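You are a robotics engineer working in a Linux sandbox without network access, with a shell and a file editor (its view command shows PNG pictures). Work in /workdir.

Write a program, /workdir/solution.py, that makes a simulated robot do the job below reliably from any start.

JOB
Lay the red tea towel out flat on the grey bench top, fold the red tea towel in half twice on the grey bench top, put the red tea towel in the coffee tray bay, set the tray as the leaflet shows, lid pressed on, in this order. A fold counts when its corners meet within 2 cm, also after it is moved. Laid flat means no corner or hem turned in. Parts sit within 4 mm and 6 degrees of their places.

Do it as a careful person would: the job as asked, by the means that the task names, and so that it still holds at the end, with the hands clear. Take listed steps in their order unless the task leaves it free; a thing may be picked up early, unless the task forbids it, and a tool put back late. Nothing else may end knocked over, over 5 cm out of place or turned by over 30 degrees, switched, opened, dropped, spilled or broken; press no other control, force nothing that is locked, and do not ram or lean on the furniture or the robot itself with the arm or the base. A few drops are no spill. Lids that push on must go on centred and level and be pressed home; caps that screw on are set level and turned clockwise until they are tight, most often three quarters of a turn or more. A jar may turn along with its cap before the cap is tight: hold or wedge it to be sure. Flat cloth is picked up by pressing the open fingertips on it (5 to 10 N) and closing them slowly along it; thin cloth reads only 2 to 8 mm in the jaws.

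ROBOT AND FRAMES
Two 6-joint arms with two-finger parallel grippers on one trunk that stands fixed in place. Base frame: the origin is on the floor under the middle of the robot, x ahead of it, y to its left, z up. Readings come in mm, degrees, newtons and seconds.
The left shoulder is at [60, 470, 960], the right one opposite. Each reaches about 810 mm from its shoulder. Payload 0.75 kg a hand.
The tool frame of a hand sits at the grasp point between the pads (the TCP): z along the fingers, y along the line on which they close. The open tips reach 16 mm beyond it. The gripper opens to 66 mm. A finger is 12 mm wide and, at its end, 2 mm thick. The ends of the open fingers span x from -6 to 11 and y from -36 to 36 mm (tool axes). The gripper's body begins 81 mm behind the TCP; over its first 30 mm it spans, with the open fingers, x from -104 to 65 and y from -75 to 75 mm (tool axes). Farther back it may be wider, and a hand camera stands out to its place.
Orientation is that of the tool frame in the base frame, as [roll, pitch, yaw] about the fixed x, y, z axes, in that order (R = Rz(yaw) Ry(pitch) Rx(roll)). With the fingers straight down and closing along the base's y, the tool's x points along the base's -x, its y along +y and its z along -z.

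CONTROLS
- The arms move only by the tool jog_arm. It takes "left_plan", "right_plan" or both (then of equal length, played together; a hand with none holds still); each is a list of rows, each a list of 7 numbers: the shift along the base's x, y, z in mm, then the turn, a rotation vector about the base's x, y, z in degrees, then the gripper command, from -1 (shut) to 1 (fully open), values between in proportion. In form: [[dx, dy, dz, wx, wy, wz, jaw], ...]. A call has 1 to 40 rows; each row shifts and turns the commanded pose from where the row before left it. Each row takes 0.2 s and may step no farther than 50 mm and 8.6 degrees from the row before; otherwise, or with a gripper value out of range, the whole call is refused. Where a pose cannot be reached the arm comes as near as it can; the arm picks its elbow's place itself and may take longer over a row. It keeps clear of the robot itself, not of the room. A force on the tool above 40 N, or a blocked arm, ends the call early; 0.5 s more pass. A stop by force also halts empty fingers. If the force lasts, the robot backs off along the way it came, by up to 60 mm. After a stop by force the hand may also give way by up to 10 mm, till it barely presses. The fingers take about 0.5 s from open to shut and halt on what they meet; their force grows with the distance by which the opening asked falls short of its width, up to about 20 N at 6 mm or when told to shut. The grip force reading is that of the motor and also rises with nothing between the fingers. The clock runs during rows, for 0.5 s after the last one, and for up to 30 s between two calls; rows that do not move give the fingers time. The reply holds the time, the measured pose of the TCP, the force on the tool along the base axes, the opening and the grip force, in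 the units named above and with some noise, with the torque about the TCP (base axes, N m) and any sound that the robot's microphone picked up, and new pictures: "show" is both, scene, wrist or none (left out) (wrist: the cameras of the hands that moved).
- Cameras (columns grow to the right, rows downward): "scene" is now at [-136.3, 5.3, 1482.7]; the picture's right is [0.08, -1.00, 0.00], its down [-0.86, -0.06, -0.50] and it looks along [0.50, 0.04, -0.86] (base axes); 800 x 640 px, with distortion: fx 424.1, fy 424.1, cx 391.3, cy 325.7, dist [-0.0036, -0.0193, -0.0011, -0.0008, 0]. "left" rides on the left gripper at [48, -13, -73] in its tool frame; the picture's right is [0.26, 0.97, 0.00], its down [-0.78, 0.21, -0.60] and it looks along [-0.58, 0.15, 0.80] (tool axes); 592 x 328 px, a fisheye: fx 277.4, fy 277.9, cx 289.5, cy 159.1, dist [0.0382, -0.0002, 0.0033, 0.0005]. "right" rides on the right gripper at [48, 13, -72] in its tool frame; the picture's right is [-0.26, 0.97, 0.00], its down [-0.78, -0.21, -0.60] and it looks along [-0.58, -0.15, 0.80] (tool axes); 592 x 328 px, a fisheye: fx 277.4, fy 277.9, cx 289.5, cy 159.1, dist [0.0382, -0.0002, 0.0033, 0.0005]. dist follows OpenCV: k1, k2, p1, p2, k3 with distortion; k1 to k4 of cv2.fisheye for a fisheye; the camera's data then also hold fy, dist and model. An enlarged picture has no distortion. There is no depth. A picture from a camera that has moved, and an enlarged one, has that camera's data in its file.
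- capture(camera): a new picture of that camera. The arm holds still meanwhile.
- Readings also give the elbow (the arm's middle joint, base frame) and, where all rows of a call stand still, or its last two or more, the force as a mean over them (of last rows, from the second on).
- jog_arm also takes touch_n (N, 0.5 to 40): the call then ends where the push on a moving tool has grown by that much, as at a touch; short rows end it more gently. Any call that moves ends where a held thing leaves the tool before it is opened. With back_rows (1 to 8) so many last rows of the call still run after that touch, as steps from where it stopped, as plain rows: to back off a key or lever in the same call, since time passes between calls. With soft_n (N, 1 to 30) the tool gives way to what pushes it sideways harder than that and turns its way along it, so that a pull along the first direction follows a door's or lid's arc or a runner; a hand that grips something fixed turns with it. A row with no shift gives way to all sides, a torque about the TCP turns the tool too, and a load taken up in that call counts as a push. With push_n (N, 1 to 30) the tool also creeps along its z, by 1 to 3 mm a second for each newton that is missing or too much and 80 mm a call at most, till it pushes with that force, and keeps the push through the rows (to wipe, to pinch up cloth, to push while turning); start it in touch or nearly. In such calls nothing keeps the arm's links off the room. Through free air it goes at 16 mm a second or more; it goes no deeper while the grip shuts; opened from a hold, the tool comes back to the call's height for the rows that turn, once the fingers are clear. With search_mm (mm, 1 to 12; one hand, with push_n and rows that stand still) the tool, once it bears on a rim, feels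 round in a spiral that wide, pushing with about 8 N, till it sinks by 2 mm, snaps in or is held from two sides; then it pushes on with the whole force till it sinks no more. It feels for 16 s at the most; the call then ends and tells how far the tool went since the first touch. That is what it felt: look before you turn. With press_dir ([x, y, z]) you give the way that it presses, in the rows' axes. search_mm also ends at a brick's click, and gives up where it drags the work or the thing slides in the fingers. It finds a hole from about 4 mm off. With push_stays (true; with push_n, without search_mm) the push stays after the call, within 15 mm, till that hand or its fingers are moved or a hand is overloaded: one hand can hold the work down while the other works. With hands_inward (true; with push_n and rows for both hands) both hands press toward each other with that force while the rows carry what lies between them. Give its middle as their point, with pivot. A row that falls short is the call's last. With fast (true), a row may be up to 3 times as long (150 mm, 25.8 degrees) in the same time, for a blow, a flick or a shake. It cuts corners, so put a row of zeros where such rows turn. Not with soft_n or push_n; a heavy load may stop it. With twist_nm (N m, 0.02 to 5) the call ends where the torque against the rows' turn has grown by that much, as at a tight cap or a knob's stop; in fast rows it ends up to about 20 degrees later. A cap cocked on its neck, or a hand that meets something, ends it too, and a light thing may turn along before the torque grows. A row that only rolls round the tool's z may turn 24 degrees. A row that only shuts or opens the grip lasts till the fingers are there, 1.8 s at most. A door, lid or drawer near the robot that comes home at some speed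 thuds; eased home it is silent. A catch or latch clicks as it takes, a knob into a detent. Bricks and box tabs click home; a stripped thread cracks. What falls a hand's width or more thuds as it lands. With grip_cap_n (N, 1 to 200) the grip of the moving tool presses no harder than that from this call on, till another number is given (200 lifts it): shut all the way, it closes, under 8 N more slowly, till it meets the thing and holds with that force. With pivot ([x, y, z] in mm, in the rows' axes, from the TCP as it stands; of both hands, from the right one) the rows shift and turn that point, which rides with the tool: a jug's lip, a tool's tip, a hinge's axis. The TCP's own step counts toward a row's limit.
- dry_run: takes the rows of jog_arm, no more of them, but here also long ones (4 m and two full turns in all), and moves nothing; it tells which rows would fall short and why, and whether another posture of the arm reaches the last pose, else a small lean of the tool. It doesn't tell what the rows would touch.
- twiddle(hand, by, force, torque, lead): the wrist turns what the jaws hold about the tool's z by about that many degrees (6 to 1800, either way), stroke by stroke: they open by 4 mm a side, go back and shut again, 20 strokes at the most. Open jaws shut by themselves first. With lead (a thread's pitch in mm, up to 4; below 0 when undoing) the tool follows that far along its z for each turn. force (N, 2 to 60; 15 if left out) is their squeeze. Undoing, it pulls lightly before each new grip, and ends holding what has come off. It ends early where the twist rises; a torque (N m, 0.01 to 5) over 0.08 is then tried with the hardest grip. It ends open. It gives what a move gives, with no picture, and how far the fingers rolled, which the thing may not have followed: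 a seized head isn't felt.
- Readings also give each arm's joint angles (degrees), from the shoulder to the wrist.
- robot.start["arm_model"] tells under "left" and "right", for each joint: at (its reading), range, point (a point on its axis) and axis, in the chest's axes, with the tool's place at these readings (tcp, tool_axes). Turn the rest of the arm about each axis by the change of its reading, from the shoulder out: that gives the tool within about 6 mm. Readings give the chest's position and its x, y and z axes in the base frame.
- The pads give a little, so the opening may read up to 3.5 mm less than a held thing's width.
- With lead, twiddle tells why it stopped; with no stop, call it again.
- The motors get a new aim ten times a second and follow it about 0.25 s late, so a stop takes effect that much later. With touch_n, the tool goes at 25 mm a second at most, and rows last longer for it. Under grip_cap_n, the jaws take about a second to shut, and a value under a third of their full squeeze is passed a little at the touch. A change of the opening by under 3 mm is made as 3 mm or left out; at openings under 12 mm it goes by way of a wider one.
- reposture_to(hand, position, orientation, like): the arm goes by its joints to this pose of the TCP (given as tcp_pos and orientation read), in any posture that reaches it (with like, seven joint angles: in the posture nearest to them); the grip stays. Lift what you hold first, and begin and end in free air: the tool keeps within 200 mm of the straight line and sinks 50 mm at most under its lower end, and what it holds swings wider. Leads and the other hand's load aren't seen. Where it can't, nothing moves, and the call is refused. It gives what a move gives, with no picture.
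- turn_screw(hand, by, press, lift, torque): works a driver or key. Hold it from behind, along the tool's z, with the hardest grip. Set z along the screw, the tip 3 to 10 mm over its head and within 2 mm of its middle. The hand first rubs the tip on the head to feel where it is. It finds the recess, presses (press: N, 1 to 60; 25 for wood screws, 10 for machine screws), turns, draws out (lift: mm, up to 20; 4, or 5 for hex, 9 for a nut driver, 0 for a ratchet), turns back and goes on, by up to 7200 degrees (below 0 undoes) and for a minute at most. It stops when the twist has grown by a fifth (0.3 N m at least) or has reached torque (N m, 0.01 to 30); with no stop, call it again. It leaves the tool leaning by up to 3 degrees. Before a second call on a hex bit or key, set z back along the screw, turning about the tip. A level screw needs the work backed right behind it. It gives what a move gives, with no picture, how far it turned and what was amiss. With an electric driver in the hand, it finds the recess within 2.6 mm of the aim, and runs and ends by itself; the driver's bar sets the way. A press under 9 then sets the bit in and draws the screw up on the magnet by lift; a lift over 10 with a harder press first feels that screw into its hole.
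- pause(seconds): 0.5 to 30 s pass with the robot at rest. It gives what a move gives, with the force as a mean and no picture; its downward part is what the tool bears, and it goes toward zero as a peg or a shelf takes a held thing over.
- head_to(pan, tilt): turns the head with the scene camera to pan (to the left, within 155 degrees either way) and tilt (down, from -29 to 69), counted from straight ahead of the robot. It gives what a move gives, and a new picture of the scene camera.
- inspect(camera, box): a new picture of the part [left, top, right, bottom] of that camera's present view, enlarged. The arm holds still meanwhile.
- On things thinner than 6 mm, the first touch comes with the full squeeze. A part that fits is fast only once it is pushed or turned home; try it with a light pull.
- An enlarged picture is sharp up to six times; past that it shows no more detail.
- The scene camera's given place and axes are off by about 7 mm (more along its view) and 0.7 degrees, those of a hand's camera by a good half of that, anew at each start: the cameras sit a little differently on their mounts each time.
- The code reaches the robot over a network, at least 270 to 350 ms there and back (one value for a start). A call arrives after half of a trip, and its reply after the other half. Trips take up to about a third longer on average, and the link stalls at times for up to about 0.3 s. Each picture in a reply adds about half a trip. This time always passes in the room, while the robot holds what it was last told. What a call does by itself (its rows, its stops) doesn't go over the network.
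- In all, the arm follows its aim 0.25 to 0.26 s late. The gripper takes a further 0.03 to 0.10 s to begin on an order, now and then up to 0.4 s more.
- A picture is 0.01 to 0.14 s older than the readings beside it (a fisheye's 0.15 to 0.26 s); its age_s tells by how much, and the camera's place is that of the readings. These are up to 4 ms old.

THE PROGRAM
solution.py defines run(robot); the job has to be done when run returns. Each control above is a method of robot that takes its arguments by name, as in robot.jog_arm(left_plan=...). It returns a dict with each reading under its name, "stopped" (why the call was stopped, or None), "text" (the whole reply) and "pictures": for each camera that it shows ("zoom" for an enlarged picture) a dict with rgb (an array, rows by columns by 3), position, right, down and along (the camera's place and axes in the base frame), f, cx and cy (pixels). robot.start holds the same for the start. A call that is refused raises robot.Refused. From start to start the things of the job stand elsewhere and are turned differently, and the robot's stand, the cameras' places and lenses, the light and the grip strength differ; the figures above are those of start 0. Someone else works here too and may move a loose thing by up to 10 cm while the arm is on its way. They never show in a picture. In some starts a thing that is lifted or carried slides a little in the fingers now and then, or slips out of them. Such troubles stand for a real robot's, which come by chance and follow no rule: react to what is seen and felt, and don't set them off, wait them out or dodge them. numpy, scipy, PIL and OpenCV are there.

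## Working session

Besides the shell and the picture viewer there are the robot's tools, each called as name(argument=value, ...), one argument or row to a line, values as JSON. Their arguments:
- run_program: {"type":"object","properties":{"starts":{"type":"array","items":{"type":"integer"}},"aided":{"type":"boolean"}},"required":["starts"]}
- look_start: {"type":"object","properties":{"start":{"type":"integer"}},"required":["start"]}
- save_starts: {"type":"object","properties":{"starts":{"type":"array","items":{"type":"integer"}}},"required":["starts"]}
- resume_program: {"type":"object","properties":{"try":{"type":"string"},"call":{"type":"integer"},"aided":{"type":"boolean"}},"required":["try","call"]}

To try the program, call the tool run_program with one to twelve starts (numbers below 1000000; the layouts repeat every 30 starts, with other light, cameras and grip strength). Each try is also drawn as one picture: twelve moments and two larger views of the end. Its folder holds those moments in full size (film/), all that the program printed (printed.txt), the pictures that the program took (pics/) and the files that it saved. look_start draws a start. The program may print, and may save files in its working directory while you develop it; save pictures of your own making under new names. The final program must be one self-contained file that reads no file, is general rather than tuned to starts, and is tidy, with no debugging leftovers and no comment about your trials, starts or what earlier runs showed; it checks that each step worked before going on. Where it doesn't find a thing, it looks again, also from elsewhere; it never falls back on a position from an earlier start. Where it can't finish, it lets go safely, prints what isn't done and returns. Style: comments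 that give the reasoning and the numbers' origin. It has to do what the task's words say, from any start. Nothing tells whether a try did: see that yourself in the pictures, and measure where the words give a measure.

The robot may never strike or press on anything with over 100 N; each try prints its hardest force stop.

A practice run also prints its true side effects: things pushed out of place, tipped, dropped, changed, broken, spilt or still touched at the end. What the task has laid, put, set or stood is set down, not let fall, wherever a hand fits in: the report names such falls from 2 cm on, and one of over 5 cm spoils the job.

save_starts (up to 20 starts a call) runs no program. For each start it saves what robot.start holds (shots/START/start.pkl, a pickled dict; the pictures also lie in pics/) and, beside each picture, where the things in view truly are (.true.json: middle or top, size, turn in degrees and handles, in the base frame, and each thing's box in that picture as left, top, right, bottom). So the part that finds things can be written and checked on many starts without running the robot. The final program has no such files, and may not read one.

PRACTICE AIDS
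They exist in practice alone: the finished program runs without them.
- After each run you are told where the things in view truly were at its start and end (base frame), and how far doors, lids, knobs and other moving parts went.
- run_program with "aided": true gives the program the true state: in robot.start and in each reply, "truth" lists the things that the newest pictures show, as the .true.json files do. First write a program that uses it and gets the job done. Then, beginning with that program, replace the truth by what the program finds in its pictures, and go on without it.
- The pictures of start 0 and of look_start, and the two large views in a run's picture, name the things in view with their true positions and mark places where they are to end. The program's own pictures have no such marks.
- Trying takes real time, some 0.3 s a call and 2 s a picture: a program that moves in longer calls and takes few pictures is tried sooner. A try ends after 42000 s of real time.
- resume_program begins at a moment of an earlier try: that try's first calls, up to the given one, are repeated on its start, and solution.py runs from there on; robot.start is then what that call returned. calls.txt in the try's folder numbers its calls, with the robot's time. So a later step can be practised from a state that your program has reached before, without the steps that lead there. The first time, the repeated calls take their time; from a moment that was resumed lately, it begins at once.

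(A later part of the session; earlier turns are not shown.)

```bash
cd /workdir/dev; cat core.py
```

```text
import copy

import cv2
import numpy as np
from scipy import ndimage
from scipy.optimize import least_squares, linear_sum_assignment
from scipy.spatial import cKDTree
from scipy.spatial.transform import Rotation

# ---------------------------------------------------------------------------
# Geometry (mm, degrees, base frame)
# ---------------------------------------------------------------------------

UP = np.array([0.0, 0.0, 1.0])


def vec(*a):
    return np.array(a, float)


def unit(v):
    v = np.asarray(v, float)
    return v / (np.linalg.norm(v) + 1e-12)


def flat(v):
    return vec(v[0], v[1], 0)


def at_height(p, z):
    return vec(p[0], p[1], z)


def dist(a, b):
    """Distance as seen from above."""
    return float(np.hypot(a[0] - b[0], a[1] - b[1]))


def heading(v):
    return float(np.degrees(np.arctan2(v[1], v[0])))


def toward(deg):
    return vec(np.cos(np.radians(deg)), np.sin(np.radians(deg)), 0)


def wrap(deg):
    return (deg + 180) % 360 - 180


def turn(axis, deg):
    return Rotation.from_rotvec(unit(axis) * deg, degrees=True).as_matrix()


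def about_y(deg):
    return turn([0, 1, 0], deg)


def about_z(deg):
    return turn(UP, deg)


def rotation_vector(R):
    return Rotation.from_matrix(R).as_rotvec(degrees=True)


def between(R0, R1, t):
    return Rotation.from_rotvec(rotation_vector(R1 @ R0.T) * t, degrees=True).as_matrix() @ R0


def down(camera_side):
    """Fingers straight down, the hand camera (tool x) toward the given heading."""
    return about_z(camera_side + 180) @ about_y(180)


def leaning(R, way, deg):
    """R with the fingertips swung toward the horizontal direction `way`."""
    return turn(np.cross(flat(way), UP), deg) @ R


# ---------------------------------------------------------------------------
# Cameras
# ---------------------------------------------------------------------------

class View:
    """One picture with the geometry of the camera that took it."""

    def __init__(self, pic):
        self.rgb = np.ascontiguousarray(pic["rgb"])
        self.position = np.array(pic["position"], float)
        self.axes = np.column_stack([pic["right"], pic["down"], pic["along"]]).astype(float)
        self.f = vec(pic["f"], pic.get("fy", pic["f"]))
        self.centre = vec(pic["cx"], pic["cy"])
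        self.k = np.array(pic.get("dist", np.zeros(5)), float)
        self.fisheye = pic.get("model") == "fisheye"

    def corrected(self, error):
        """The same picture from a camera shifted (mm) and turned (degrees) about its own axes."""
        view = copy.copy(self)
        view.position = self.position + self.axes @ error[:3]
        view.axes = self.axes @ Rotation.from_rotvec(error[3:], degrees=True).as_matrix()
        return view

    def _bend(self, xy):
        x, y = xy[..., 0], xy[..., 1]
        k1, k2, p1, p2, k3 = self.k
        r2 = x * x + y * y
        s = 1 + r2 * (k1 + r2 * (k2 + r2 * k3))
        return np.stack([x * s + 2 * p1 * x * y + p2 * (r2 + 2 * x * x),
                         y * s + p1 * (r2 + 2 * y * y) + 2 * p2 * x * y], -1)

    def _spread(self, t):
        return 1 + sum(k * t ** (2 * i + 2) for i, k in enumerate(self.k))

    def pixel(self, points):
        d = (np.asarray(points, float) - self.position) @ self.axes
        if self.fisheye:
            r = np.hypot(d[..., 0], d[..., 1]) + 1e-9
            t = np.arctan2(r, d[..., 2])
            xy = d[..., :2] * (t * self._spread(t) / r)[..., None]
        else:
            xy = self._bend(d[..., :2] / np.maximum(d[..., 2:], 1e-3))
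        return self.centre + self.f * xy

    def ray(self, uv):
        seen = (np.asarray(uv, float) - self.centre) / self.f
        if self.fisheye:
            r = np.linalg.norm(seen, axis=-1, keepdims=True) + 1e-9
            t = r
            for _ in range(6):
                t = r / self._spread(t)
            d = np.concatenate([seen / r * np.sin(t), np.cos(t)], -1)
        else:
            xy = seen
            for _ in range(6):
                xy = xy + seen - self._bend(xy)
            d = np.concatenate([xy, np.ones_like(xy[..., :1])], -1)
            d /= np.linalg.norm(d, axis=-1, keepdims=True)
        return d @ self.axes.T

    def on_level(self, uv, z):
        d = self.ray(uv)
        return self.position + d * ((z - self.position[2]) / np.minimum(d[..., 2], -1e-3))[..., None]


# ---------------------------------------------------------------------------
# Arms
# ---------------------------------------------------------------------------

# Link lengths and the upper arm's crank, as robot.start["arm_model"] gives them.
UPPER_ARM, FOREARM, HAND, CRANK = 305.9, 300.0, 200.0, 11.31
TIP = 16.0          # the fingertips reach this far beyond the TCP
TIPS = vec(4, 0, TIP)
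# Outline of a finger's end as its camera sees it (tool axes, y from the jaw's face), measured in a hand picture.
FINGER = np.array([[13.2, 8.5, -4], [9, 1, TIP], [9, 0.3, TIP], [-1, 0.3, TIP], [-5.4, 0.3, -9]])
FULL_WIDTH = 66.0
# Half the play that friction leaves between aim and reading in waist, shoulder and elbow.
PLAY = vec(0.25, 0.58, 0.48)
# The joints' stiffness in N mm per degree, which matches how the force grows when the hand presses.
STIFFNESS = vec(750, 4600, 4000, 175, 650, 175)


class Arm:
    """One arm. Every move is planned from the measured pose, with the joints' play taken up."""

    def __init__(self, bot, name):
        self.bot, self.name = bot, name
        self.side = 1 if name == "left" else -1
        self.shoulder = vec(60, 470 * self.side, 960)
        self.slack = np.zeros(3)    # the side of its play on which each joint rests, -1 to 1
        self.strain = np.zeros(6)   # how far each joint's command lies beyond it while the hand bears on something
        self.jaw = 1.0 if self.width > 30 else -1.0
        self.camera_error = np.zeros(6)

    p = property(lambda self: np.array(self.bot.now[self.name + "_tcp_pos"], float))
    R = property(lambda self: Rotation.from_euler("xyz", self.bot.now[self.name + "_orientation"], degrees=True).as_matrix())
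    tips = property(lambda self: self.p + self.R @ TIPS)
    width = property(lambda self: self.bot.now[self.name + "_gripper_width"])
    force = property(lambda self: np.array(self.bot.now[self.name + "_ft_force"], float))

    def bearing(self, p):
        return heading(flat(p) - self.shoulder)

    def radial(self, p, pitch, roll=0):
        """The tool in the arm's own plane: pitch 0 is level, 90 down; roll 0 has the camera below."""
        return about_z(self.bearing(p)) @ about_y(90 + pitch) @ about_z(roll)

    def joints(self, p, R):
        """Waist, shoulder, elbow, forearm roll, wrist pitch and wrist roll for a pose."""
        w = p - HAND * R[:, 2] - self.shoulder
        d = min(np.linalg.norm(w), UPPER_ARM + FOREARM - 0.01)
        lift = np.degrees(np.arccos((UPPER_ARM ** 2 + d * d - FOREARM ** 2) / (2 * UPPER_ARM * d)))
        bend = np.degrees(np.arccos((d * d - UPPER_ARM ** 2 - FOREARM ** 2) / (2 * UPPER_ARM * FOREARM)))
        waist = heading(w)
        shoulder = np.degrees(np.arctan2(np.hypot(w[0], w[1]), w[2])) - lift - CRANK
        M = (about_z(waist) @ about_y(shoulder + bend + CRANK)).T @ R
        pitch, roll = np.degrees(np.arccos(np.clip(M[2, 2], -1, 1))), heading(M[:, 2])
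        N = (about_z(roll) @ about_y(pitch)).T @ M
        return vec(waist, shoulder, bend + CRANK, roll, pitch, heading(N[:, 0]))

    def pose(self, q):
        waist = about_z(q[0])
        fore = waist @ about_y(q[1] + q[2])
        R = fore @ about_z(q[3]) @ about_y(q[4]) @ about_z(q[5])
        upper = waist @ about_y(q[1] + CRANK)
        return self.shoulder + UPPER_ARM * upper[:, 2] + FOREARM * fore[:, 2] + HAND * R[:, 2], R

    def reaches(self, p, R):
        """True with a few degrees in hand at the shoulder (70), elbow and wrist (126, 175) limits."""
        q = self.joints(p, R)
        return q[1] < 66 and q[2] > 28 and abs(q[3]) < 168 and 8 < q[4] < 121 and abs(q[5]) < 168

    def _aim(self, p, R):
        """The command that brings the arm to rest at a pose, given its sag and its play."""
        q = self.joints(p, R) + self.strain
        q[:3] += vec(0, -0.0022 * dist(p, self.shoulder), -0.5) + PLAY * self.slack
        return self.pose(q)

    def aims(self, way):
        """Commands for the present pose and for each (p, R) of a way."""
        p0, R0 = self.p, self.R
        out = [self._aim(p0, R0)]
        self.strain = np.zeros(6)
        for p, R in way:
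            p, R = np.asarray(p, float), R0 if R is None else R
            t = 1 - min(1.0, 15 / (np.linalg.norm(p - p0) + 1e-6))
            change = (self.joints(p, R) - self.joints(p0 + (p - p0) * t, between(R0, R, t)))[:3]
            self.slack = np.where(np.abs(change) > 0.09, np.sign(change), self.slack)
            out.append(self._aim(p, R))
            p0, R0 = p, R
        return out

    def arc(self, p, R, n=8, start=None):
        """Waypoints along which all joints turn evenly, so that the wrist never flips."""
        q0, q1 = self.joints(*(start or (self.p, self.R))), self.joints(p, R)
        return [self.pose(q0 + (q1 - q0) * t) for t in np.linspace(0, 1, n + 1)[1:]]

    def move(self, *way, **how):
        return self.bot.move({self: way}, **how)

    def go(self, p, R=None, **how):
        return self.move((p, R), **how)

    def bear(self, p, R, **how):
        """Aim at a pose below a surface: the soft arm then presses with 0.5 to 1.3 N for each mm."""
        reply = self.go(p, R, **how)
        if not reply["stopped"]:
            self.strain = self.joints(p, R) - self.joints(self.p, self.R)
        return reply

    def load(self, force):
        """Press with the fingertips by so much more. Each joint takes up just its share, so they do not skid."""
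        q = self.joints(self.p, self.R)
        levers = np.array([(p + R @ TIPS - self.tips) / np.radians(0.1) for p, R in map(self.pose, q + 0.1 * np.eye(6))])
        p0, R0 = self.pose(q + self.strain)
        self.strain = self.strain + levers @ force / STIFFNESS
        p1, R1 = self.pose(q + self.strain)
        if self.rows([[*(p1 - p0) / 3, *rotation_vector(R1 @ R0.T) / 3, self.jaw]] * 3 + still(self, 3))["stopped"]:
            self.strain = np.zeros(6)
        return self.strain.any()

    def settle(self, p, R, within=1.5, tries=4, **how):
        """Go to a pose and correct until the reading agrees with it."""
        for _ in range(tries):
            self.go(p, R, **how)
            if np.linalg.norm(self.p - p) < within:
                break

    def rows(self, rows, **options):
        return self.bot.rows({self: rows}, **options)

    def grip(self, width, **options):
        return self.rows([[0, 0, 0, 0, 0, 0, jaw_for(width)]], **options)

    def swing(self, p, R, **how):
        return self.move(*self.arc(p, R), **how)

    def look(self):
        return View(self.bot.call("capture", camera=self.name)["pictures"][self.name]).corrected(self.camera_error)

    def calibrate(self):
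        """Find the open fingertips in the hand's picture and put its camera right by them.

        The fingers are dark, so this needs something lighter behind them; it tells whether that was so."""
        view = View(self.bot.call("capture", camera=self.name)["pictures"][self.name])
        light = np.log(cv2.GaussianBlur(view.rgb.max(2).astype(np.float32), (0, 0), 0.7) + 10)
        points, seen, search = [], [], 26
        for side in (-1, 1):
            outline = self.p + ((FINGER + [0, self.width / 2, 0]) * [1, side, 1]) @ self.R.T
            uv = view.pixel(outline)
            left, top = origin = np.floor(uv.min(0)).astype(int) - 5
            columns, rows = np.ceil(uv.max(0)).astype(int) + 6 - origin
            edge = np.zeros((rows, columns), np.float32)
            for a, b in zip(uv[:-1], uv[1:]):
                outward = 1.5 * side * unit([a[1] - b[1], b[0] - a[0]])
                for point in np.linspace(a, b, 2 * int(np.linalg.norm(b - a)) + 2):
                    for sign in (1, -1):
                        edge[tuple(np.round(point + sign * outward - origin).astype(int)[::-1])] += sign
            window = light[top - search:top + rows + search, left - search:left + columns + search]
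            _, contrast, _, at = cv2.minMaxLoc(cv2.matchTemplate(window, edge / edge.clip(0).sum(), cv2.TM_CCORR))
            if contrast < 0.4:
                return False
            points.append(outline[2])
            seen.append(uv[2] + at - search)
        likely = vec(2.5, 2.5, 4, 0.35, 0.35, 0.35)     # the size of the mount's errors, as specified
        self.camera_error = least_squares(
            lambda e: np.concatenate([(view.corrected(e).pixel(points) - seen).ravel(), e / likely]), np.zeros(6)).x
        return True


def still(arm, n):
    return [[0, 0, 0, 0, 0, 0, arm.jaw]] * n


def jaw_for(width):
    return float(np.clip(2 * width / FULL_WIDTH - 1, -1, 1))


class Bot:
    """The robot with its latest readings."""

    def __init__(self, robot):
        self.robot = robot
        self.now = dict(robot.start)
        self.scene = View(robot.start["pictures"]["scene"]) if "scene" in robot.start.get("pictures", {}) else None
        self.scene_error = np.zeros(6)
        self.left, self.right = Arm(self, "left"), Arm(self, "right")

    def call(self, control, **arguments):
        reply = getattr(self.robot, control)(**arguments)
        self.now.update(reply)
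        if "scene" in reply.get("pictures", {}):
            self.scene = View(reply["pictures"]["scene"]).corrected(self.scene_error)
        return reply

    def rows(self, plans, **options):
        for arm, rows in plans.items():
            arm.jaw = rows[-1][6]
        return self.call("jog_arm", **{arm.name + "_plan": np.array(rows, float).tolist() for arm, rows in plans.items()},
                         **options)

    def move(self, ways, step=35, twist=7.5, width=None, **options):
        """Move one arm or both in step through their waypoints; `step` is mm per 0.2 s row."""
        aims = {arm: arm.aims(way) for arm, way in ways.items()}
        plans = {arm: [] for arm in ways}
        for i in range(len(next(iter(ways.values())))):
            legs = {arm: np.concatenate([a[i + 1][0] - a[i][0], rotation_vector(a[i + 1][1] @ a[i][1].T)])
                    for arm, a in aims.items()}
            n = int(np.ceil(max(max(np.linalg.norm(leg[:3]) / step, np.linalg.norm(leg[3:]) / twist, 1)
                                for leg in legs.values())))
            for arm, leg in legs.items():
                if width is not None:
                    arm.jaw = jaw_for(width)
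                plans[arm] += [(leg / n).tolist() + [arm.jaw]] * n
        for first in range(0, len(next(iter(plans.values()))), 40):
            reply = self.rows({arm: rows[first:first + 40] for arm, rows in plans.items()}, **options)
            if reply["stopped"]:
                break
        return reply

    def zoom(self, point, size):
        """An enlarged picture, `size` scene pixels wide, around a point."""
        rows, columns = self.scene.rgb.shape[:2]
        half = np.minimum(vec(size, 0.8 * size), vec(columns, rows)) / 2
        middle = np.clip(self.scene.pixel(point), half, vec(columns, rows) - half)
        box = [int(a) for a in (*(middle - half), *(middle + half))]
        return View(self.call("inspect", camera="scene", box=box)["pictures"]["zoom"]).corrected(self.scene_error)
```

```bash
cd /workdir/dev; cat see.py cloth.py
```

```text
# ---------------------------------------------------------------------------
# Seeing the towel
# ---------------------------------------------------------------------------

# The towel's size when it lies flat, measured in the head's picture.
LENGTH, WIDTH = 394.0, 290.0


class Undone(Exception):
    """A step did not come out as it should."""


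def red(view):
    """Red cloth: green and blue both far under red and close to each other, unlike wood."""
    r, g, b = np.moveaxis(cv2.GaussianBlur(view.rgb, (0, 0), 0.8).astype(np.float32) + 4, -1, 0)
    mask = (r - g > 0.17 * r) & (np.abs(g - b) < 0.33 * (r - g)) & (r > 35)
    return cv2.morphologyEx(mask.astype(np.uint8), cv2.MORPH_OPEN, np.ones((3, 3), np.uint8))


def votes(view):
    """1 on cloth, -1 on bare bench, 0 where the dark fingers hide which it is."""
    cloth, light = red(view), view.rgb.max(2)
    bare = (light > 0.4 * np.percentile(light, 90)) & (cloth == 0)
    return cloth.astype(np.float32) - cv2.erode(bare.astype(np.uint8), np.ones((3, 3), np.uint8))


def sample(view, image, points):
    uv = view.pixel(points).astype(np.float32)
    return cv2.remap(image, uv[..., 0], uv[..., 1], cv2.INTER_LINEAR)


def grid(origin, u, v, rows, columns):
    """Points a millimetre apart, so many to either side of an origin along two directions."""
    a, b = np.mgrid[-rows:rows + 1, -columns:columns + 1]
    return origin + a[..., None] * u + b[..., None] * v


def outlines(mask, least=150):
    """Outlines of the patches of a mask, the largest first."""
    found = cv2.findContours(mask, cv2.RETR_EXTERNAL, cv2.CHAIN_APPROX_NONE)[0]
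    return [c[:, 0].astype(float) for c in sorted(found, key=cv2.contourArea, reverse=True)
            if cv2.contourArea(c) >= least]


def meet(origins, rays):
    """The point nearest to some rays, and by how much the farthest of them misses it."""
    across = [np.eye(3) - np.outer(d, d) for d in rays]
    point = np.linalg.solve(sum(across), sum(A @ o for A, o in zip(across, origins)))
    return point, max(np.linalg.norm(A @ (point - o)) for A, o in zip(across, origins))


def hanging_outline(view, plumb):
    """The outline of the hanging towel, on the upright plane through `plumb` that faces the camera."""
    facing = unit(flat(plumb - view.position))
    for outline in outlines(red(view)):
        d = view.ray(outline)
        points = view.position + d * ((plumb - view.position) @ facing / np.maximum(d @ facing, 0.05))[:, None]
        if np.hypot(*(points - plumb)[:, :2].T).min() < 90:
            return points
    raise Undone("the hanging towel is not in sight")


def lowest(points):
    return points[points[:, 2] < points[:, 2].min() + 1].mean(0)


class Corner:
    """A vertex of the towel's outline with the directions of the two edges that leave it."""

    def __init__(self, ring, i):
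        self.tip, self.legs, middles = ring[i], [], []
        for way in (1, -1):
            leg = ring[(i + way * np.arange(5, 28)) % len(ring)]
            along = np.linalg.svd(leg - leg.mean(0))[2][0]
            self.legs.append(along * np.sign(along @ (leg[-1] - leg[0])))
            middles.append(leg.mean(0))
        self.angle = float(np.degrees(np.arccos(np.clip(self.legs[0] @ self.legs[1], -1, 1))))
        self.point = meet(middles, self.legs)[0] if 40 < self.angle < 140 else self.tip
        self.blunt = dist(self.point, self.tip)


class Spread:
    """The towel as it lies on the bench: its outline, a point every 2 mm, and the corners of that."""

    def __init__(self, view):
        self.view = view
        patches = [view.on_level(outline, BENCH + 2) for outline in outlines(red(view))]
        patches = [p for p in patches if (abs(np.median(p, 0)[:2] - (480, 100)) < (330, 700)).all()]
        if not patches:
            raise Undone("the towel is not in sight on the bench")
        outline = ndimage.gaussian_filter1d(patches[0], 1.5, axis=0, mode="wrap")
        run = np.concatenate([[0], np.cumsum(np.linalg.norm(np.diff(outline, axis=0), axis=1))])
        ring = np.column_stack([np.interp(np.arange(0, run[-1], 2), run, outline[:, k]) for k in range(3)])
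        area = cv2.contourArea(ring[:, :2].astype(np.float32), oriented=True)
        self.ring, self.area = ring if area > 0 else ring[::-1], abs(area)
        back, on = self.ring - np.roll(self.ring, 12, 0), np.roll(self.ring, -12, 0) - self.ring
        bend = np.degrees(np.arctan2(np.cross(back, on)[:, 2], (back * on).sum(1)))
        sharpest = (bend == ndimage.maximum_filter1d(bend, 25, mode="wrap")) & (bend > 35)
        self.corners = [Corner(self.ring, i) for i in np.flatnonzero(sharpest)]

    def depth(self, point):
        """How far a point lies inside the outline."""
        return cv2.pointPolygonTest(self.ring[:, :2].astype(np.float32), (float(point[0]), float(point[1])), True)

    def quad(self, ahead=0):
        """The corners near left, near right, far left and far right, looking along a heading."""
        if len(self.corners) < 4:
            raise Undone("the towel does not show four corners")
        return [max(self.corners, key=lambda c: c.point @ toward(ahead + off)) for off in (135, -135, 45, -45)]


class Hem:
    """Where to pinch a hem: `along` mm from its corner, the inner finger `depth` mm onto the cloth."""

    def __init__(self, corner, leg, other_leg, along=22, depth=24):
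        self.corner, self.leg, self.other_leg = flat(corner), unit(flat(leg)), unit(flat(other_leg))
        self.inward = np.cross(UP, self.leg) * np.sign(np.cross(UP, self.leg) @ self.other_leg)
        self.along, self.depth = along, depth
        self.shift = np.zeros(3)    # from where the head saw it to where the hand does

    width = property(lambda self: self.depth + 13)
    spot = property(lambda self: self.corner + self.along * self.leg + (self.depth - self.width / 2) * self.inward)

    def align(self, view, reach, level=lambda p: BENCH + 2):
        """Move the corner to where a picture shows it; `level` gives the bench's height in that camera's frame."""
        wedge = grid(self.corner, self.leg, self.other_leg, 80, 80)
        off = grid(np.zeros(2), vec(1, 0), vec(0, 1), 80, 80)
        seen = sample(view, votes(view), wedge + np.multiply.outer(level(wedge), UP))
        gain = seen[::-1, ::-1].cumsum(0).cumsum(1)[::-1, ::-1] - 0.1 * (off * off).sum(-1)
        best = np.unravel_index(np.argmax(np.where(abs(off).max(-1) <= reach, gain, -np.inf)), gain.shape)
        shift = wedge[best] - self.corner
        self.corner, self.shift = wedge[best], self.shift + shift
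        return shift


class Patch(Hem):
    """Where to pinch with both fingers on the cloth, which needs no aim."""

    def __init__(self, spot, closing):
        super().__init__(spot - 17 * closing, np.cross(UP, closing), closing, 0, 47)

    def align(self, view, reach, level=None):
        return np.zeros(3)


def creases(view, points):
    """How plainly an edge runs along the rows of a grid of points, 0 to 1. A hem shows as a thin line even on cloth."""
    strip = sample(view, np.log(view.rgb.astype(np.float32) + 10), points)
    step = np.linalg.norm(ndimage.gaussian_filter(strip, (2.5, 1, 0), order=(0, 1, 0)), axis=2)
    return np.clip((step / np.median(step) - 2) / 3, 0, 1)


def hem_shows(view, start, way, length):
    """How much of a hem can be followed from a corner, 0 to 1."""
    seen = creases(view, grid(start + length / 2 * way, way, np.cross(UP, way), length // 2, 50))[::4]
    best = -0.3 * abs(np.arange(-50, 51.0))
    for row in seen:
        best = row + np.maximum(best, ndimage.maximum_filter1d(best, 3) - 0.15)
    return best.max() / len(seen)
# ---------------------------------------------------------------------------
# Handling cloth
# ---------------------------------------------------------------------------

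PRESS = dict(push_n=6, press_dir=[0, 0, -1])
AHEAD = vec(1, 0, 0)


def holding(arm):
    """Empty jaws shut to 0.0 mm, and one layer of cloth reads about 1."""
    return arm.jaw < -0.9 and arm.width > 0.3


def keep(*arms):
    if not all(map(holding, arms)):
        L('   widths',[a.width for a in arms])
        raise Undone("the towel left the fingers")


def travel(arm, p, R, height=880):
    """A way to a pose: straight up to a height that clears everything on the bench, across, and down."""
    start = at_height(arm.p, max(arm.p[2], height)), arm.R
    return [start, *arm.arc(at_height(p, max(p[2], height)), R, start=start), (p, R)]


def reaching(arm, tips, R):
    """The pose with the fingertips at a point, swung outward from R only as far as the reach demands."""
    for lean in range(0, 60, 3):
        Q = leaning(R, toward(arm.bearing(tips)), lean)
        roll = arm.joints(tips - Q @ TIPS, Q)[5]
        Q = Q @ about_z(np.clip(roll, -165, 165) - roll)
        if arm.reaches(tips - Q @ TIPS, Q):
            break
    return tips - Q @ TIPS, Q


def upright(arm, spot, closing, tilts=(-9, 6), side=None):
    """Fingers closing along a level direction, leaning about it only as far as the reach demands."""
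    if side is None:
        side = max(heading(closing) + vec(90, -90), key=lambda side: abs(wrap(side - arm.bearing(spot))))
    outward = toward(side) * np.sign(toward(side) @ (spot - arm.shoulder))
    for lean in range(0, 46, 3):
        R = leaning(down(side), outward, lean)
        if all(arm.reaches(at_height(spot, BENCH - 4) - TIP * R[:, 2], leaning(R, closing, tilt)) for tilt in tilts):
            return R
    raise Undone("it lies out of reach")


def park(bot, *arms):
    """Take hands to the sides, out of the head's view."""
    ways = {}
    for arm in arms:
        p = vec(300, 680 * arm.side, 1040)
        ways[arm] = travel(arm, p, arm.radial(p, 90, np.clip(arm.joints(arm.p, arm.R)[5], -90, 90)), 900)
    bot.move(ways, step=48, twist=8.4)


def try_pinch(bot, hems, Rs, thick, bias):
    Rs = dict(Rs)

    def over(arm, height, tilt=0):
        R = leaning(Rs[arm], hems[arm].inward, tilt)
        return at_height(hems[arm].spot, height) - R @ TIPS, R
    bot.move({arm: travel(arm, *over(arm, BENCH + 45, -9), 880 if dist(arm.tips, hem.spot) > 50 else 0)
              for arm, hem in hems.items()}, width=FULL_WIDTH, step=45)
    touch, plans = {}, {}
    for arm, hem in hems.items():
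        arm.calibrate()
        f=hem.align(arm.look(), 32); hem.f=f
    for arm, hem in hems.items():
        # The hand's true lean is off by some degrees, and a finger that hovers catches nothing. So it lands
        # on its inner finger and rolls over until the torque tells that the outer one bears too.
        arm.move(over(arm, BENCH + 25, -9), over(arm, BENCH + 13, -9), step=12, width=hem.width + 6)
        arm.rows(still(arm, 6), **PRESS)
        arm.rows([[0, 0, 0, *(0.8 * np.cross(hem.inward, UP)), arm.jaw]] * 23, twist_nm=0.15, **PRESS)
        hem.lv=rotation_vector(arm.R@Rs[arm].T)@np.cross(hem.inward,UP)
        Rs[arm], touch[arm] = arm.R, arm.tips[2]
        arm.move((arm.p + 20 * UP, None), over(arm, touch[arm] + 14), step=12, width=hem.width)
    for arm, hem in hems.items():
        slope = Rs[arm][2, 1] * flat(Rs[arm][:, 1])
        f=hem.align(arm.look(), 25, lambda p: touch[arm] + (p - arm.tips) @ slope)
        arm.settle(*over(arm, touch[arm] + 6), step=8); L('    ',arm.name[0],'shift',hem.f[:2],f[:2],'level %.1f z %.0f'%(hem.lv,touch[arm]),'off',arm.p-over(arm,touch[arm]+6)[0])
        # Closing, the hand follows so that the inner finger keeps its place, and rolls to keep the outer one down.
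        widths = np.append(np.linspace(arm.width, 12, 7), [0, 0, 0])
        rolls = np.diff(np.degrees(thick / np.maximum(widths, 14))) + bias * (np.arange(9) == 0)
        plans[arm] = still(arm, 8) + [[*(less / 2 * hem.inward), *(roll * np.cross(hem.inward, UP)), jaw_for(width)]
                                      for less, roll, width in zip(-np.diff(widths), rolls, widths[1:])]
    bot.rows(plans, **PRESS); w=[a.width for a in hems]; [a.look() for a in hems]
    bot.move({arm: [(arm.p + 30 * UP, None)] for arm in hems}, step=8); L(_n[0],'  pinched',w,[(a.width,bot.now[a.name+'_grasp_force']) for a in hems]); [a.look() for a in hems]


def pinch(bot, hems, Rs=None, thick=0.2, bias=0.0, tries=3):
    """Pinch the cloth, {arm: Hem}, and raise it a little. A hand that comes up empty tries again further in."""
    Rs = Rs or {arm: upright(arm, hem.spot, hem.inward) for arm, hem in hems.items()}
    for _ in range(tries):
        try_pinch(bot, hems, Rs, thick, bias)
        hems = {arm: hem for arm, hem in hems.items() if not holding(arm)}
        if not hems:
            return
        for hem in hems.values():
            hem.depth += 4
    raise Undone("the cloth could not be pinched")


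class Pair:
    """Both hands on one edge of the towel, moved as one."""

    def __init__(self, bot, span, Rs):
        """`Rs` are the hands' orientations for when the edge runs from right to left."""
        self.bot, self.span, self.Rs, self.arms = bot, span, Rs, (bot.left, bot.right)

    def pose(self, arm, tips, ahead, lean):
        return reaching(arm, tips, leaning(about_z(ahead) @ self.Rs[arm], toward(ahead), lean))

    def go(self, *way, **how):
        """Waypoints are (the middle between the fingertips, the heading square to the edge, the lean along it)."""
        self.bot.move({arm: [self.pose(arm, middle + arm.side * self.span / 2 * toward(ahead + 90), ahead, lean)
                             for middle, ahead, lean in way] for arm in self.arms}, **how)
        keep(*self.arms)


def comb_out(bot, arms, way, length):
    """Open just enough to let the cloth run, and stroke its edge flat in leaving."""
    bot.move({arm: [(arm.p, None)] for arm in arms}, width=16)
    bot.call("pause", seconds=0.5)
    bot.move({arm: [reaching(arm, arm.tips + step, arm.R) for step in
                    (0.45 * length * way - 6 * UP, length * way - 8 * UP, length * way + 30 * UP)] for arm in arms}, step=8)


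def hang(bot, holder, twist):
    """Hold the towel up so that its lowest corner is at a handy height, and return about where that is."""
    def hold(z):
        p = vec(350, 30 * holder.side, z)
        holder.swing(p, about_z(twist * holder.side) @ holder.radial(p, (1400 - z) * 0.18), step=25)
        bot.call("pause", seconds=1)
        keep(holder)
    hold(1400)
    below = holder.p[2] - neck(bot.zoom(at_height(holder.p, 1120), 440), holder.p)[2]
    hold(np.clip(1150 + below, 1340, 1480))
    return at_height(holder.p, max(holder.p[2] - below, 1020))


def catch_pose(arm, p):
    return about_z(-20 * arm.side) @ arm.radial(p, -25, 180)


def wait_pose(arm):
    p = at_height(arm.shoulder + 420 * toward(-38 * arm.side), 1150)
    return p, catch_pose(arm, p)


def neck(view, near):
    """The middle of the hanging towel 20 mm above its lowest point, on the upright plane through `near`."""
    points = hanging_outline(view, near)
    low, across = lowest(points), np.cross(UP, unit(flat(near - view.position)))
    band = (points[(np.abs(points[:, 2] - low[2] - 20) < 3) & (np.hypot(*(points - low)[:, :2].T) < 60)] - low) @ across
    return low + 20 * UP + across * (band.min(initial=20) + band.max(initial=-20)) / 2


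def catch(bot, arm, holder, twist, deeper):
    """Take the lowest corner of the hanging towel. Returns how far below the holder it hung, or 0."""
    spot = hang(bot, holder, twist)
    plumb = holder.p; z0=spot[2]
    R = catch_pose(arm, spot)
    ahead = unit(flat(R[:, 2]))
    across = np.cross(UP, ahead)
    # The hand's true place is centimetres off up here, so it goes by its own camera: four looks from
    # side to side, of which only those count that show the corner between the fingers.
    origins, rays = [], []
    for k in range(9):
        arm.go(spot - 110 * ahead + (0, 25, -42, 42)[len(rays)] * across - 30 * UP, R, width=FULL_WIDTH)
        view = arm.look()
        seen = neck(view, spot)
        if abs((view.position + 95 * unit(seen - view.position) - arm.p) @ R[:, 1]) < 27 and abs(seen[2] - spot[2]) < 45:
            origins.append(view.position)
            rays.append(unit(seen - view.position))
            seen, miss = meet(origins, rays) if len(rays) > 1 else (seen, 0)
        spot = np.clip(seen, at_height(plumb - 130, 990), plumb + (130, 130, -90))
        if len(rays) == 4:
            break
    arm.go(spot - 50 * ahead - 42 * UP, R)
    grasp = neck(arm.look(), spot) + deeper * ahead
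    arm.move((grasp - 45 * UP - 30 * ahead, R), (grasp - 45 * UP, R), (grasp - 15 * UP, R), step=20)
    arm.go(grasp, R, step=8)
    arm.grip(0); arm.look(); C=corners(bot); L(_n[0],'  catch',arm.name[0],'z0 %.0f'%z0,spot,'k %d miss %.1f len %.0f w %.1f'%(k,miss,plumb[2]-spot[2],arm.width),'true d',np.sort(np.linalg.norm(C-holder.p,axis=1)).round(),np.linalg.norm(C-arm.p,axis=1).min().round())
    if holding(arm):
        return plumb[2] - spot[2]
    arm.grip(FULL_WIDTH)
    arm.go(spot - 110 * ahead - 50 * UP, R)
    return 0


def hand_over(bot, holder, taker):
    """The holder lets go, beside the other hand so that the towel falls clear of it."""
    high, low = vec(360, 110 * holder.side, 1300), vec(360, 110 * taker.side, 1200)
    bot.move({holder: holder.arc(high, holder.radial(high, 30)), taker: taker.arc(low, taker.radial(low, 35, 60 * taker.side))})
    holder.grip(FULL_WIDTH)
    holder.go(holder.p - 90 * toward(holder.bearing(high)))
    p = vec(380, 60 * taker.side, 1320)
    taker.swing(p, taker.radial(p, 20))
```

```bash
cd /workdir/dev; cat spread.py dbg.py
```

```text
# ---------------------------------------------------------------------------
# The work place
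# ---------------------------------------------------------------------------

class Site:
    """The tray, the leaflet, and the patch of bench where the towel is worked.

    Both hands reach the bench only where the tray stands, so the tray goes to the left for that time."""

    def __init__(self, bot):
        self.bot = bot
        park(bot, bot.left, bot.right)
        bot.call("head_to", pan=-5, tilt=50)
        edges = Edges(bot.scene)
        tray, merit = search(edges, TRAY_EDGES, lattice(range(330, 560, 8), range(-250, 150, 8), range(-8, 9, 4)), [5, 5, 2])
        self.home = self.tray = calibrate_scene(bot, tray)
        bot.call("head_to", pan=8, tilt=47)
        self.leaflet, merit = search(Edges(bot.scene), LEAFLET_EDGES, self.home * (1, 1, 0)
                                     + lattice(range(130, 330, 8), range(-220, 60, 8), range(-12, 13, 3)), [5, 5, 2])
        x, y, _ = self.home
        self.edge = x - 150 - self.bench_beyond(vec(x - 150, y + 100, BENCH), -AHEAD)
        self.aside = y + np.clip(self.bench_beyond(vec(x + 170, y + 300, BENCH), toward(90)) + 120, 400, 545)
        # The near hem lies where the hands clear the platform, and the far one keeps off the leaflet's foot.
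        self.near = max(self.edge + 25, min(290, self.leaflet[0] - 50 - WIDTH))
        self.middle = float(np.clip(0, y + 35, self.aside - 185 - LENGTH / 2 - 30))
        L('site',self.home,self.leaflet,'%.2f edge %.0f aside %.0f near %.0f middle %.0f'%(merit,self.edge,self.aside-y,self.near,self.middle))

    def bench_beyond(self, start, way):
        """How far the pale bench top shows from a point on it in a direction."""
        view = self.bot.scene
        band = grid(start + 300 * way, way, np.cross(UP, way), 300, 60)
        light = np.percentile(sample(view, view.rgb.min(2).astype(np.float32), band), 80, axis=1)
        return float(np.count_nonzero(light > 0.62 * np.percentile(light[:200], 90)))

    def towel(self):
        """The towel as the head sees it: first anywhere on the bench, then enlarged."""
        self.bot.call("capture", camera="scene")
        ring = Spread(self.bot.scene).ring
        pixels = self.bot.scene.pixel(ring)
        return Spread(self.bot.zoom((ring.min(0) + ring.max(0)) / 2, (np.ptp(pixels, axis=0) * (1, 1.25)).max() + 60))

    def pull_tray(self, arm, wall, y):
        """Draw the tray along by the left (1) or the right (-1) wall until its middle is at y. Pushed, it would slew."""
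        start = at_height(placed(vec(0, 182.5 * wall, 0), self.tray), 757)
        end = vec(self.home[0], y + 182.5 * wall, 759)
        def pose(tips):
            R = upright(arm, tips, toward(90), [0], 180)
            return tips - R @ TIPS, R
        arm.move(*travel(arm, *pose(start + 45 * UP)), width=56, step=45)
        arm.settle(*pose(start + 25 * UP), within=3, tries=2)
        arm.go(*pose(start), step=12)
        arm.grip(0); w=arm.width
        if arm.width > 3:
            arm.move(*[pose(tips) for tips in np.linspace(start, end, 7)[1:]], step=20)
            self.tray = vec(self.home[0], arm.tips[1] - 182.5 * wall, 0)
        arm.grip(24)
        arm.go(arm.p + 45 * UP, step=15); L(_n[0],'  tray w',w,self.tray)

    def see_tray(self):
        self.bot.call("head_to", pan=8 + 25 * (self.tray[1] > 200), tilt=47)
        self.tray, m = find_tray(self.bot, self.tray); L('   tray seen',self.tray,'%.2f'%m)

    is_clear = property(lambda self: self.tray[1] > self.aside - 35)

    def clear(self):
        """Take the tray aside."""
        for _ in range(4):
            if self.is_clear:
                return
            self.pull_tray(self.bot.left, 1, self.aside)
            park(self.bot, self.bot.left)
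            self.see_tray()
            self.bot.call("head_to", pan=8, tilt=47)
        raise Undone("the tray would not slide aside")


# ---------------------------------------------------------------------------
# Laying the towel out
# ---------------------------------------------------------------------------

def pick_up(bot, site):
    """Pinch the towel wherever it lies. Returns the hand that holds it."""
    for attempt in range(6):
        heap = site.towel()
        spots = heap.ring.mean(0) + RANDOM.normal(0, 25 + 10 * attempt, (30, 3)) * (1, 1, 0)
        spot = max(spots, key=lambda p: min(heap.depth(p), 45) - 0.2 * dist(p, (400, p[1])))
        arm = bot.left if spot[1] > -40 else bot.right
        try:
            pinch(bot, {arm: Patch(spot, toward(arm.bearing(spot) + 90 + (0, 35, -35)[attempt % 3]))}, thick=2, tries=1)
            return arm
        except Undone:
            arm.grip(FULL_WIDTH)
            park(bot, arm)
    raise Undone("the towel could not be picked up")


def take_diagonal(bot, site, holder):
    """Get two opposite corners into the hands. What hangs lowest is a corner, and from there the opposite one."""
    holder.go(*reaching(holder, at_height(holder.tips, max(holder.tips[2], 1020)), holder.R), step=25)
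    p = vec(380, np.clip(holder.p[1], -60, 280), 1350)
    holder.swing(p, holder.radial(p, 10), step=30)
    keep(holder)
    for _ in range(6):
        taker = bot.right if holder is bot.left else bot.left
        if holder is bot.right:
            site.clear()
        taker.swing(*wait_pose(taker), step=45, width=FULL_WIDTH)
        for twist, deeper in ((0, -4), (22, 6), (-20, -14), (10, 0)):
            length = catch(bot, taker, holder, twist, deeper)
            if length:
                break
        else:
            break
        if length > LENGTH - 5 and site.is_clear:
            return
        hand_over(bot, holder, taker)
        holder = taker
    raise Undone("two opposite corners could not be caught")


def lay_triangle(bot, site):
    """Stretch the diagonal and lay it down, both halves trailing."""
    arms = bot.left, bot.right
    x, y = max(site.near, 290), max(site.middle, site.home[1] + 75)
    ways = {arm: vec(350, y + 130 * arm.side, 1200) for arm in arms}
    bot.move({arm: arm.arc(p, arm.radial(p, 25, -125 * arm.side)) for arm, p in ways.items()}, step=25)
    pair = Pair(bot, 455, {arm: down(-90 * arm.side) for arm in arms})
    bot.move({arm: arm.arc(*pair.pose(arm, vec(x + 30, y + 160 * arm.side, 1085), 0, 25)) for arm in arms}, step=25)
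    pair.go((vec(x + 30, y, 1085), 0, 25), step=12); bot.zoom(vec(x+30,y,980),400)
    pair.go(*[(vec(x + dx, y, BENCH + z), 0, 25) for dx, z in ((-20, 250), (20, 200), (115, 115), (235, 35))], step=20)
    pair.span = 425     # let go under tension, the cloth would spring back in a heap
    pair.go((vec(x + 255, y, BENCH + 28), 0, 25), step=10)


def let_go(bot, arm):
    arm.grip(40)
    arm.move((arm.p + vec(0, 30 * arm.side, 10), None), (arm.p + vec(0, 30 * arm.side, 80), None))
    park(bot, arm)


def take_long_hem(bot, site):
    """Each tip of the triangle shares a long hem with the farther hand. The other hand takes the uppermost tip."""
    triangle, choices = site.towel(), []; pt(bot,'triangle')
    for tip in triangle.corners:
        keeper, arm = sorted((bot.left, bot.right), key=lambda arm: -dist(arm.tips, tip.point))
        legs = sorted(tip.legs, key=lambda leg: -leg @ (keeper.tips - tip.point))
        if 60 < tip.angle < 120 and tip.point[0] < keeper.tips[0] - 110 and 0.72 < dist(keeper.tips, tip.point) / LENGTH < 1.05:
            choices.append((hem_shows(triangle.view, tip.point, legs[0], 230), keeper, arm, Hem(tip.point, *legs, depth=26))); L('   tip',tip.point[:2],'ang %.0f blunt %.0f d %.0f shows %.2f'%(tip.angle,tip.blunt,dist(keeper.tips,tip.point),choices[-1][0]))
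    shows, keeper, arm, hem = max(choices, key=lambda choice: choice[0], default=(0, None, None, None))
    if shows < 0.7:
        raise Undone("no tip of the triangle lies free")
    let_go(bot, arm)
    pinch(bot, {arm: hem})
    return Pair(bot, LENGTH - hem.along - 10, {either: down(90 * arm.side) for either in (arm, keeper)})


def lay_sheet(bot, site, pair):
    """Hang the towel from its long hem and draw it down onto the bench, away from the robot.

    The way starts shallow, which bends the bottom hem back before it bears weight and could tuck under."""
    hang, span = WIDTH - 24, pair.span
    def at(x, z, lean=15):
        return vec(site.near + x, site.middle, BENCH + z), 0, lean
    pair.span = span - 25
    pair.go(at(60, hang + 70), step=25)
    pair.span = span
    pair.go(at(-20, hang + 50), step=15); bot.zoom(vec(site.near-20,site.middle,920),400)
    pair.go(at(-63, hang + 30), at(-63, hang + 14), step=12)
    bot.call("pause", seconds=1)
    pair.go(at(40, hang - 32), at(hang - 22, 30, 10), at(hang - 4, 20, 10), step=15); bot.zoom(vec(430,site.middle,740),300)
    comb_out(bot, pair.arms, AHEAD, 36)
    park(bot, *pair.arms)


def flaws(sheet):
    """By how many mm the outline falls short of a flat towel's, at its worst corner or side."""
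    a, b, c, d = corners = sheet.quad()
    sides = [LENGTH - dist(a.point, b.point), LENGTH - dist(c.point, d.point), WIDTH - dist(a.point, c.point), WIDTH - dist(b.point, d.point)]
    L('   sides short',np.array(sides),'blunt',np.array([k.blunt for k in corners]),'ang',np.array([k.angle for k in corners]).round(),'area %.3f'%(sheet.area/LENGTH/WIDTH),len(sheet.corners))
    return max(*sides, *[1.5 * k.blunt for k in corners], 200 * (1 - sheet.area / LENGTH / WIDTH))


def take_near_hem(bot, sheet):
    """Pinch the near long hem at both of its corners."""
    a, b, _, _ = sheet.quad()
    if dist(a.point, b.point) < LENGTH - 60 or abs(heading(a.point - b.point) - 90) > 25:
        raise Undone("the near hem does not lie free")
    hems = {arm: Hem(c.point, *sorted(c.legs, key=lambda leg: leg[0]), along=22 + max(0, c.blunt - 5))
            for arm, c in ((bot.left, a), (bot.right, b))}
    pinch(bot, hems)
    return Pair(bot, LENGTH - 2 - sum(hem.along for hem in hems.values()), {arm: down(90 * arm.side) for arm in hems}), hems


def one_hand(bot):
    """After a mishap: free all hands but one that still holds the towel, and return that one."""
    holder = max((arm for arm in (bot.left, bot.right) if holding(arm)), key=lambda arm: RANDOM.random(), default=None)
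    for arm in (bot.left, bot.right):
        if arm is not holder:
            let_go(bot, arm)
    return holder


def lay_flat(bot, site, holder=None):
    """Laying by the near hem turns the towel over, so what was creased in the fingers then hangs free."""
    take_diagonal(bot, site, holder or pick_up(bot, site)); L(_n[0],'DIAGONAL',bot.now['clock'])
    lay_triangle(bot, site); L(_n[0],'TRIANGLE')
    pair = take_long_hem(bot, site); L(_n[0],'LONG HEM')
    for _ in range(4):
        lay_sheet(bot, site, pair)
        sheet = site.towel(); pt(bot,'SHEET')
        if flaws(sheet) < 11:
            return sheet
        pair, _ = take_near_hem(bot, sheet); L(_n[0],'NEAR HEM')
    raise Undone("the towel does not lie flat")
import pickle
np.set_printoptions(precision=1,suppress=True,linewidth=170)
_f=open('log.txt','w'); _n=[0]
def L(*a): print(*a,file=_f,flush=True)
_call=Bot.call
def _c(self,control,**k):
    r=_call(self,control,**k); _n[0]+=1
    if r.get('stopped'): L('   STOP',_n[0],r['stopped'][:100])
    for l in r['text'].split('\n'):
        if 'sound' in l or 'short' in l: L('   ',_n[0],l[:140])
    return r
Bot.call=_c
def st(a,tag=''): L(_n[0],tag,a.bot.now['clock'],a.name[0],'p',a.p,'F',a.force,'w',a.width,a.bot.now[a.name+'_grasp_force'])
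def towel(b):
    t=[x for x in b.now.get('truth',[]) if x['name']=='red tea towel']
    return t[0] if t else None
def pt(b,tag=''):
    t=towel(b); L(_n[0],tag,'t=%.0f'%b.now['clock'],t and ' '.join('%d,%d,%d'%(c[0],c[1],c[2]-740) for c in t['own_corners'])+' top %d open %.2f'%(t['top_z']-740,t['lies_open']))
def corners(b): return np.array(towel(b)['own_corners'],float) if towel(b) else np.zeros((4,3))
def near(b,p):
    C=corners(b); return flat(C[np.argmin(np.hypot(*(C-p)[:,:2].T))])
def thing(b,n): return [x for x in b.now['truth'] if x['name']==n][0]
def look(b,tag,yc=-30):
    v=b.zoom(vec(430,yc,740),400); s=Spread(v); pt(b,tag)
    L('  area %.0f'%(s.area/1000),[(c.point[:2].astype(int).tolist(),int(c.angle),int(c.blunt)) for c in s.corners]); return s
_k=[0]
def dbg(im): _k[0]+=1; cv2.imwrite('dbg%03d.png'%_k[0],im)
def show(v,item,curves=None):
    im=v.rgb[...,::-1].copy()
    for c,col in ((curves,(255,0,255)),(item.shape.outline(item.pose[None],v.position),(0,255,0))):
        if c is not None:
            for p in v.pixel(c).reshape(-1,2):
                if abs(p).max()<2000: cv2.circle(im,tuple(int(x) for x in p*16),12,col,-1,cv2.LINE_AA,4)
    _k[0]+=1; cv2.imwrite('dbg%03d_%03d.jpg'%(_k[0],_n[0]),im)
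def tr(b,item,goal):
    if 'truth' not in b.now: return
    T=[x for x in b.now['truth'] if x['name'] in('espresso cup','sugar pot','milk flask','sugar pot lid') and (x['name']=='sugar pot lid')==(item.kind=='lid')]; t=[x for x in b.now['truth'] if x['name']=='coffee tray']
    if not T or not t: return
    c=(item.top+item.foot)/2; x=min(T,key=lambda x:dist(x['centre'],c)); rings=placed(RINGS,[*t[0]['centre'][:2],t[0]['yaw']+90]); ring=min(rings,key=lambda r:dist(r,goal.top))
    tt=vec(*x['centre'])-at_height(ring,(goal.top+goal.foot)[2]/2); L('      true',tt,x['foot_top_z'] if item.kind=='lid' and 'foot_top_z' in x else '','tilt',x['tilt'],'%.0f'%item.tilt,'ERR',c-(goal.top+goal.foot)/2-tt)
```

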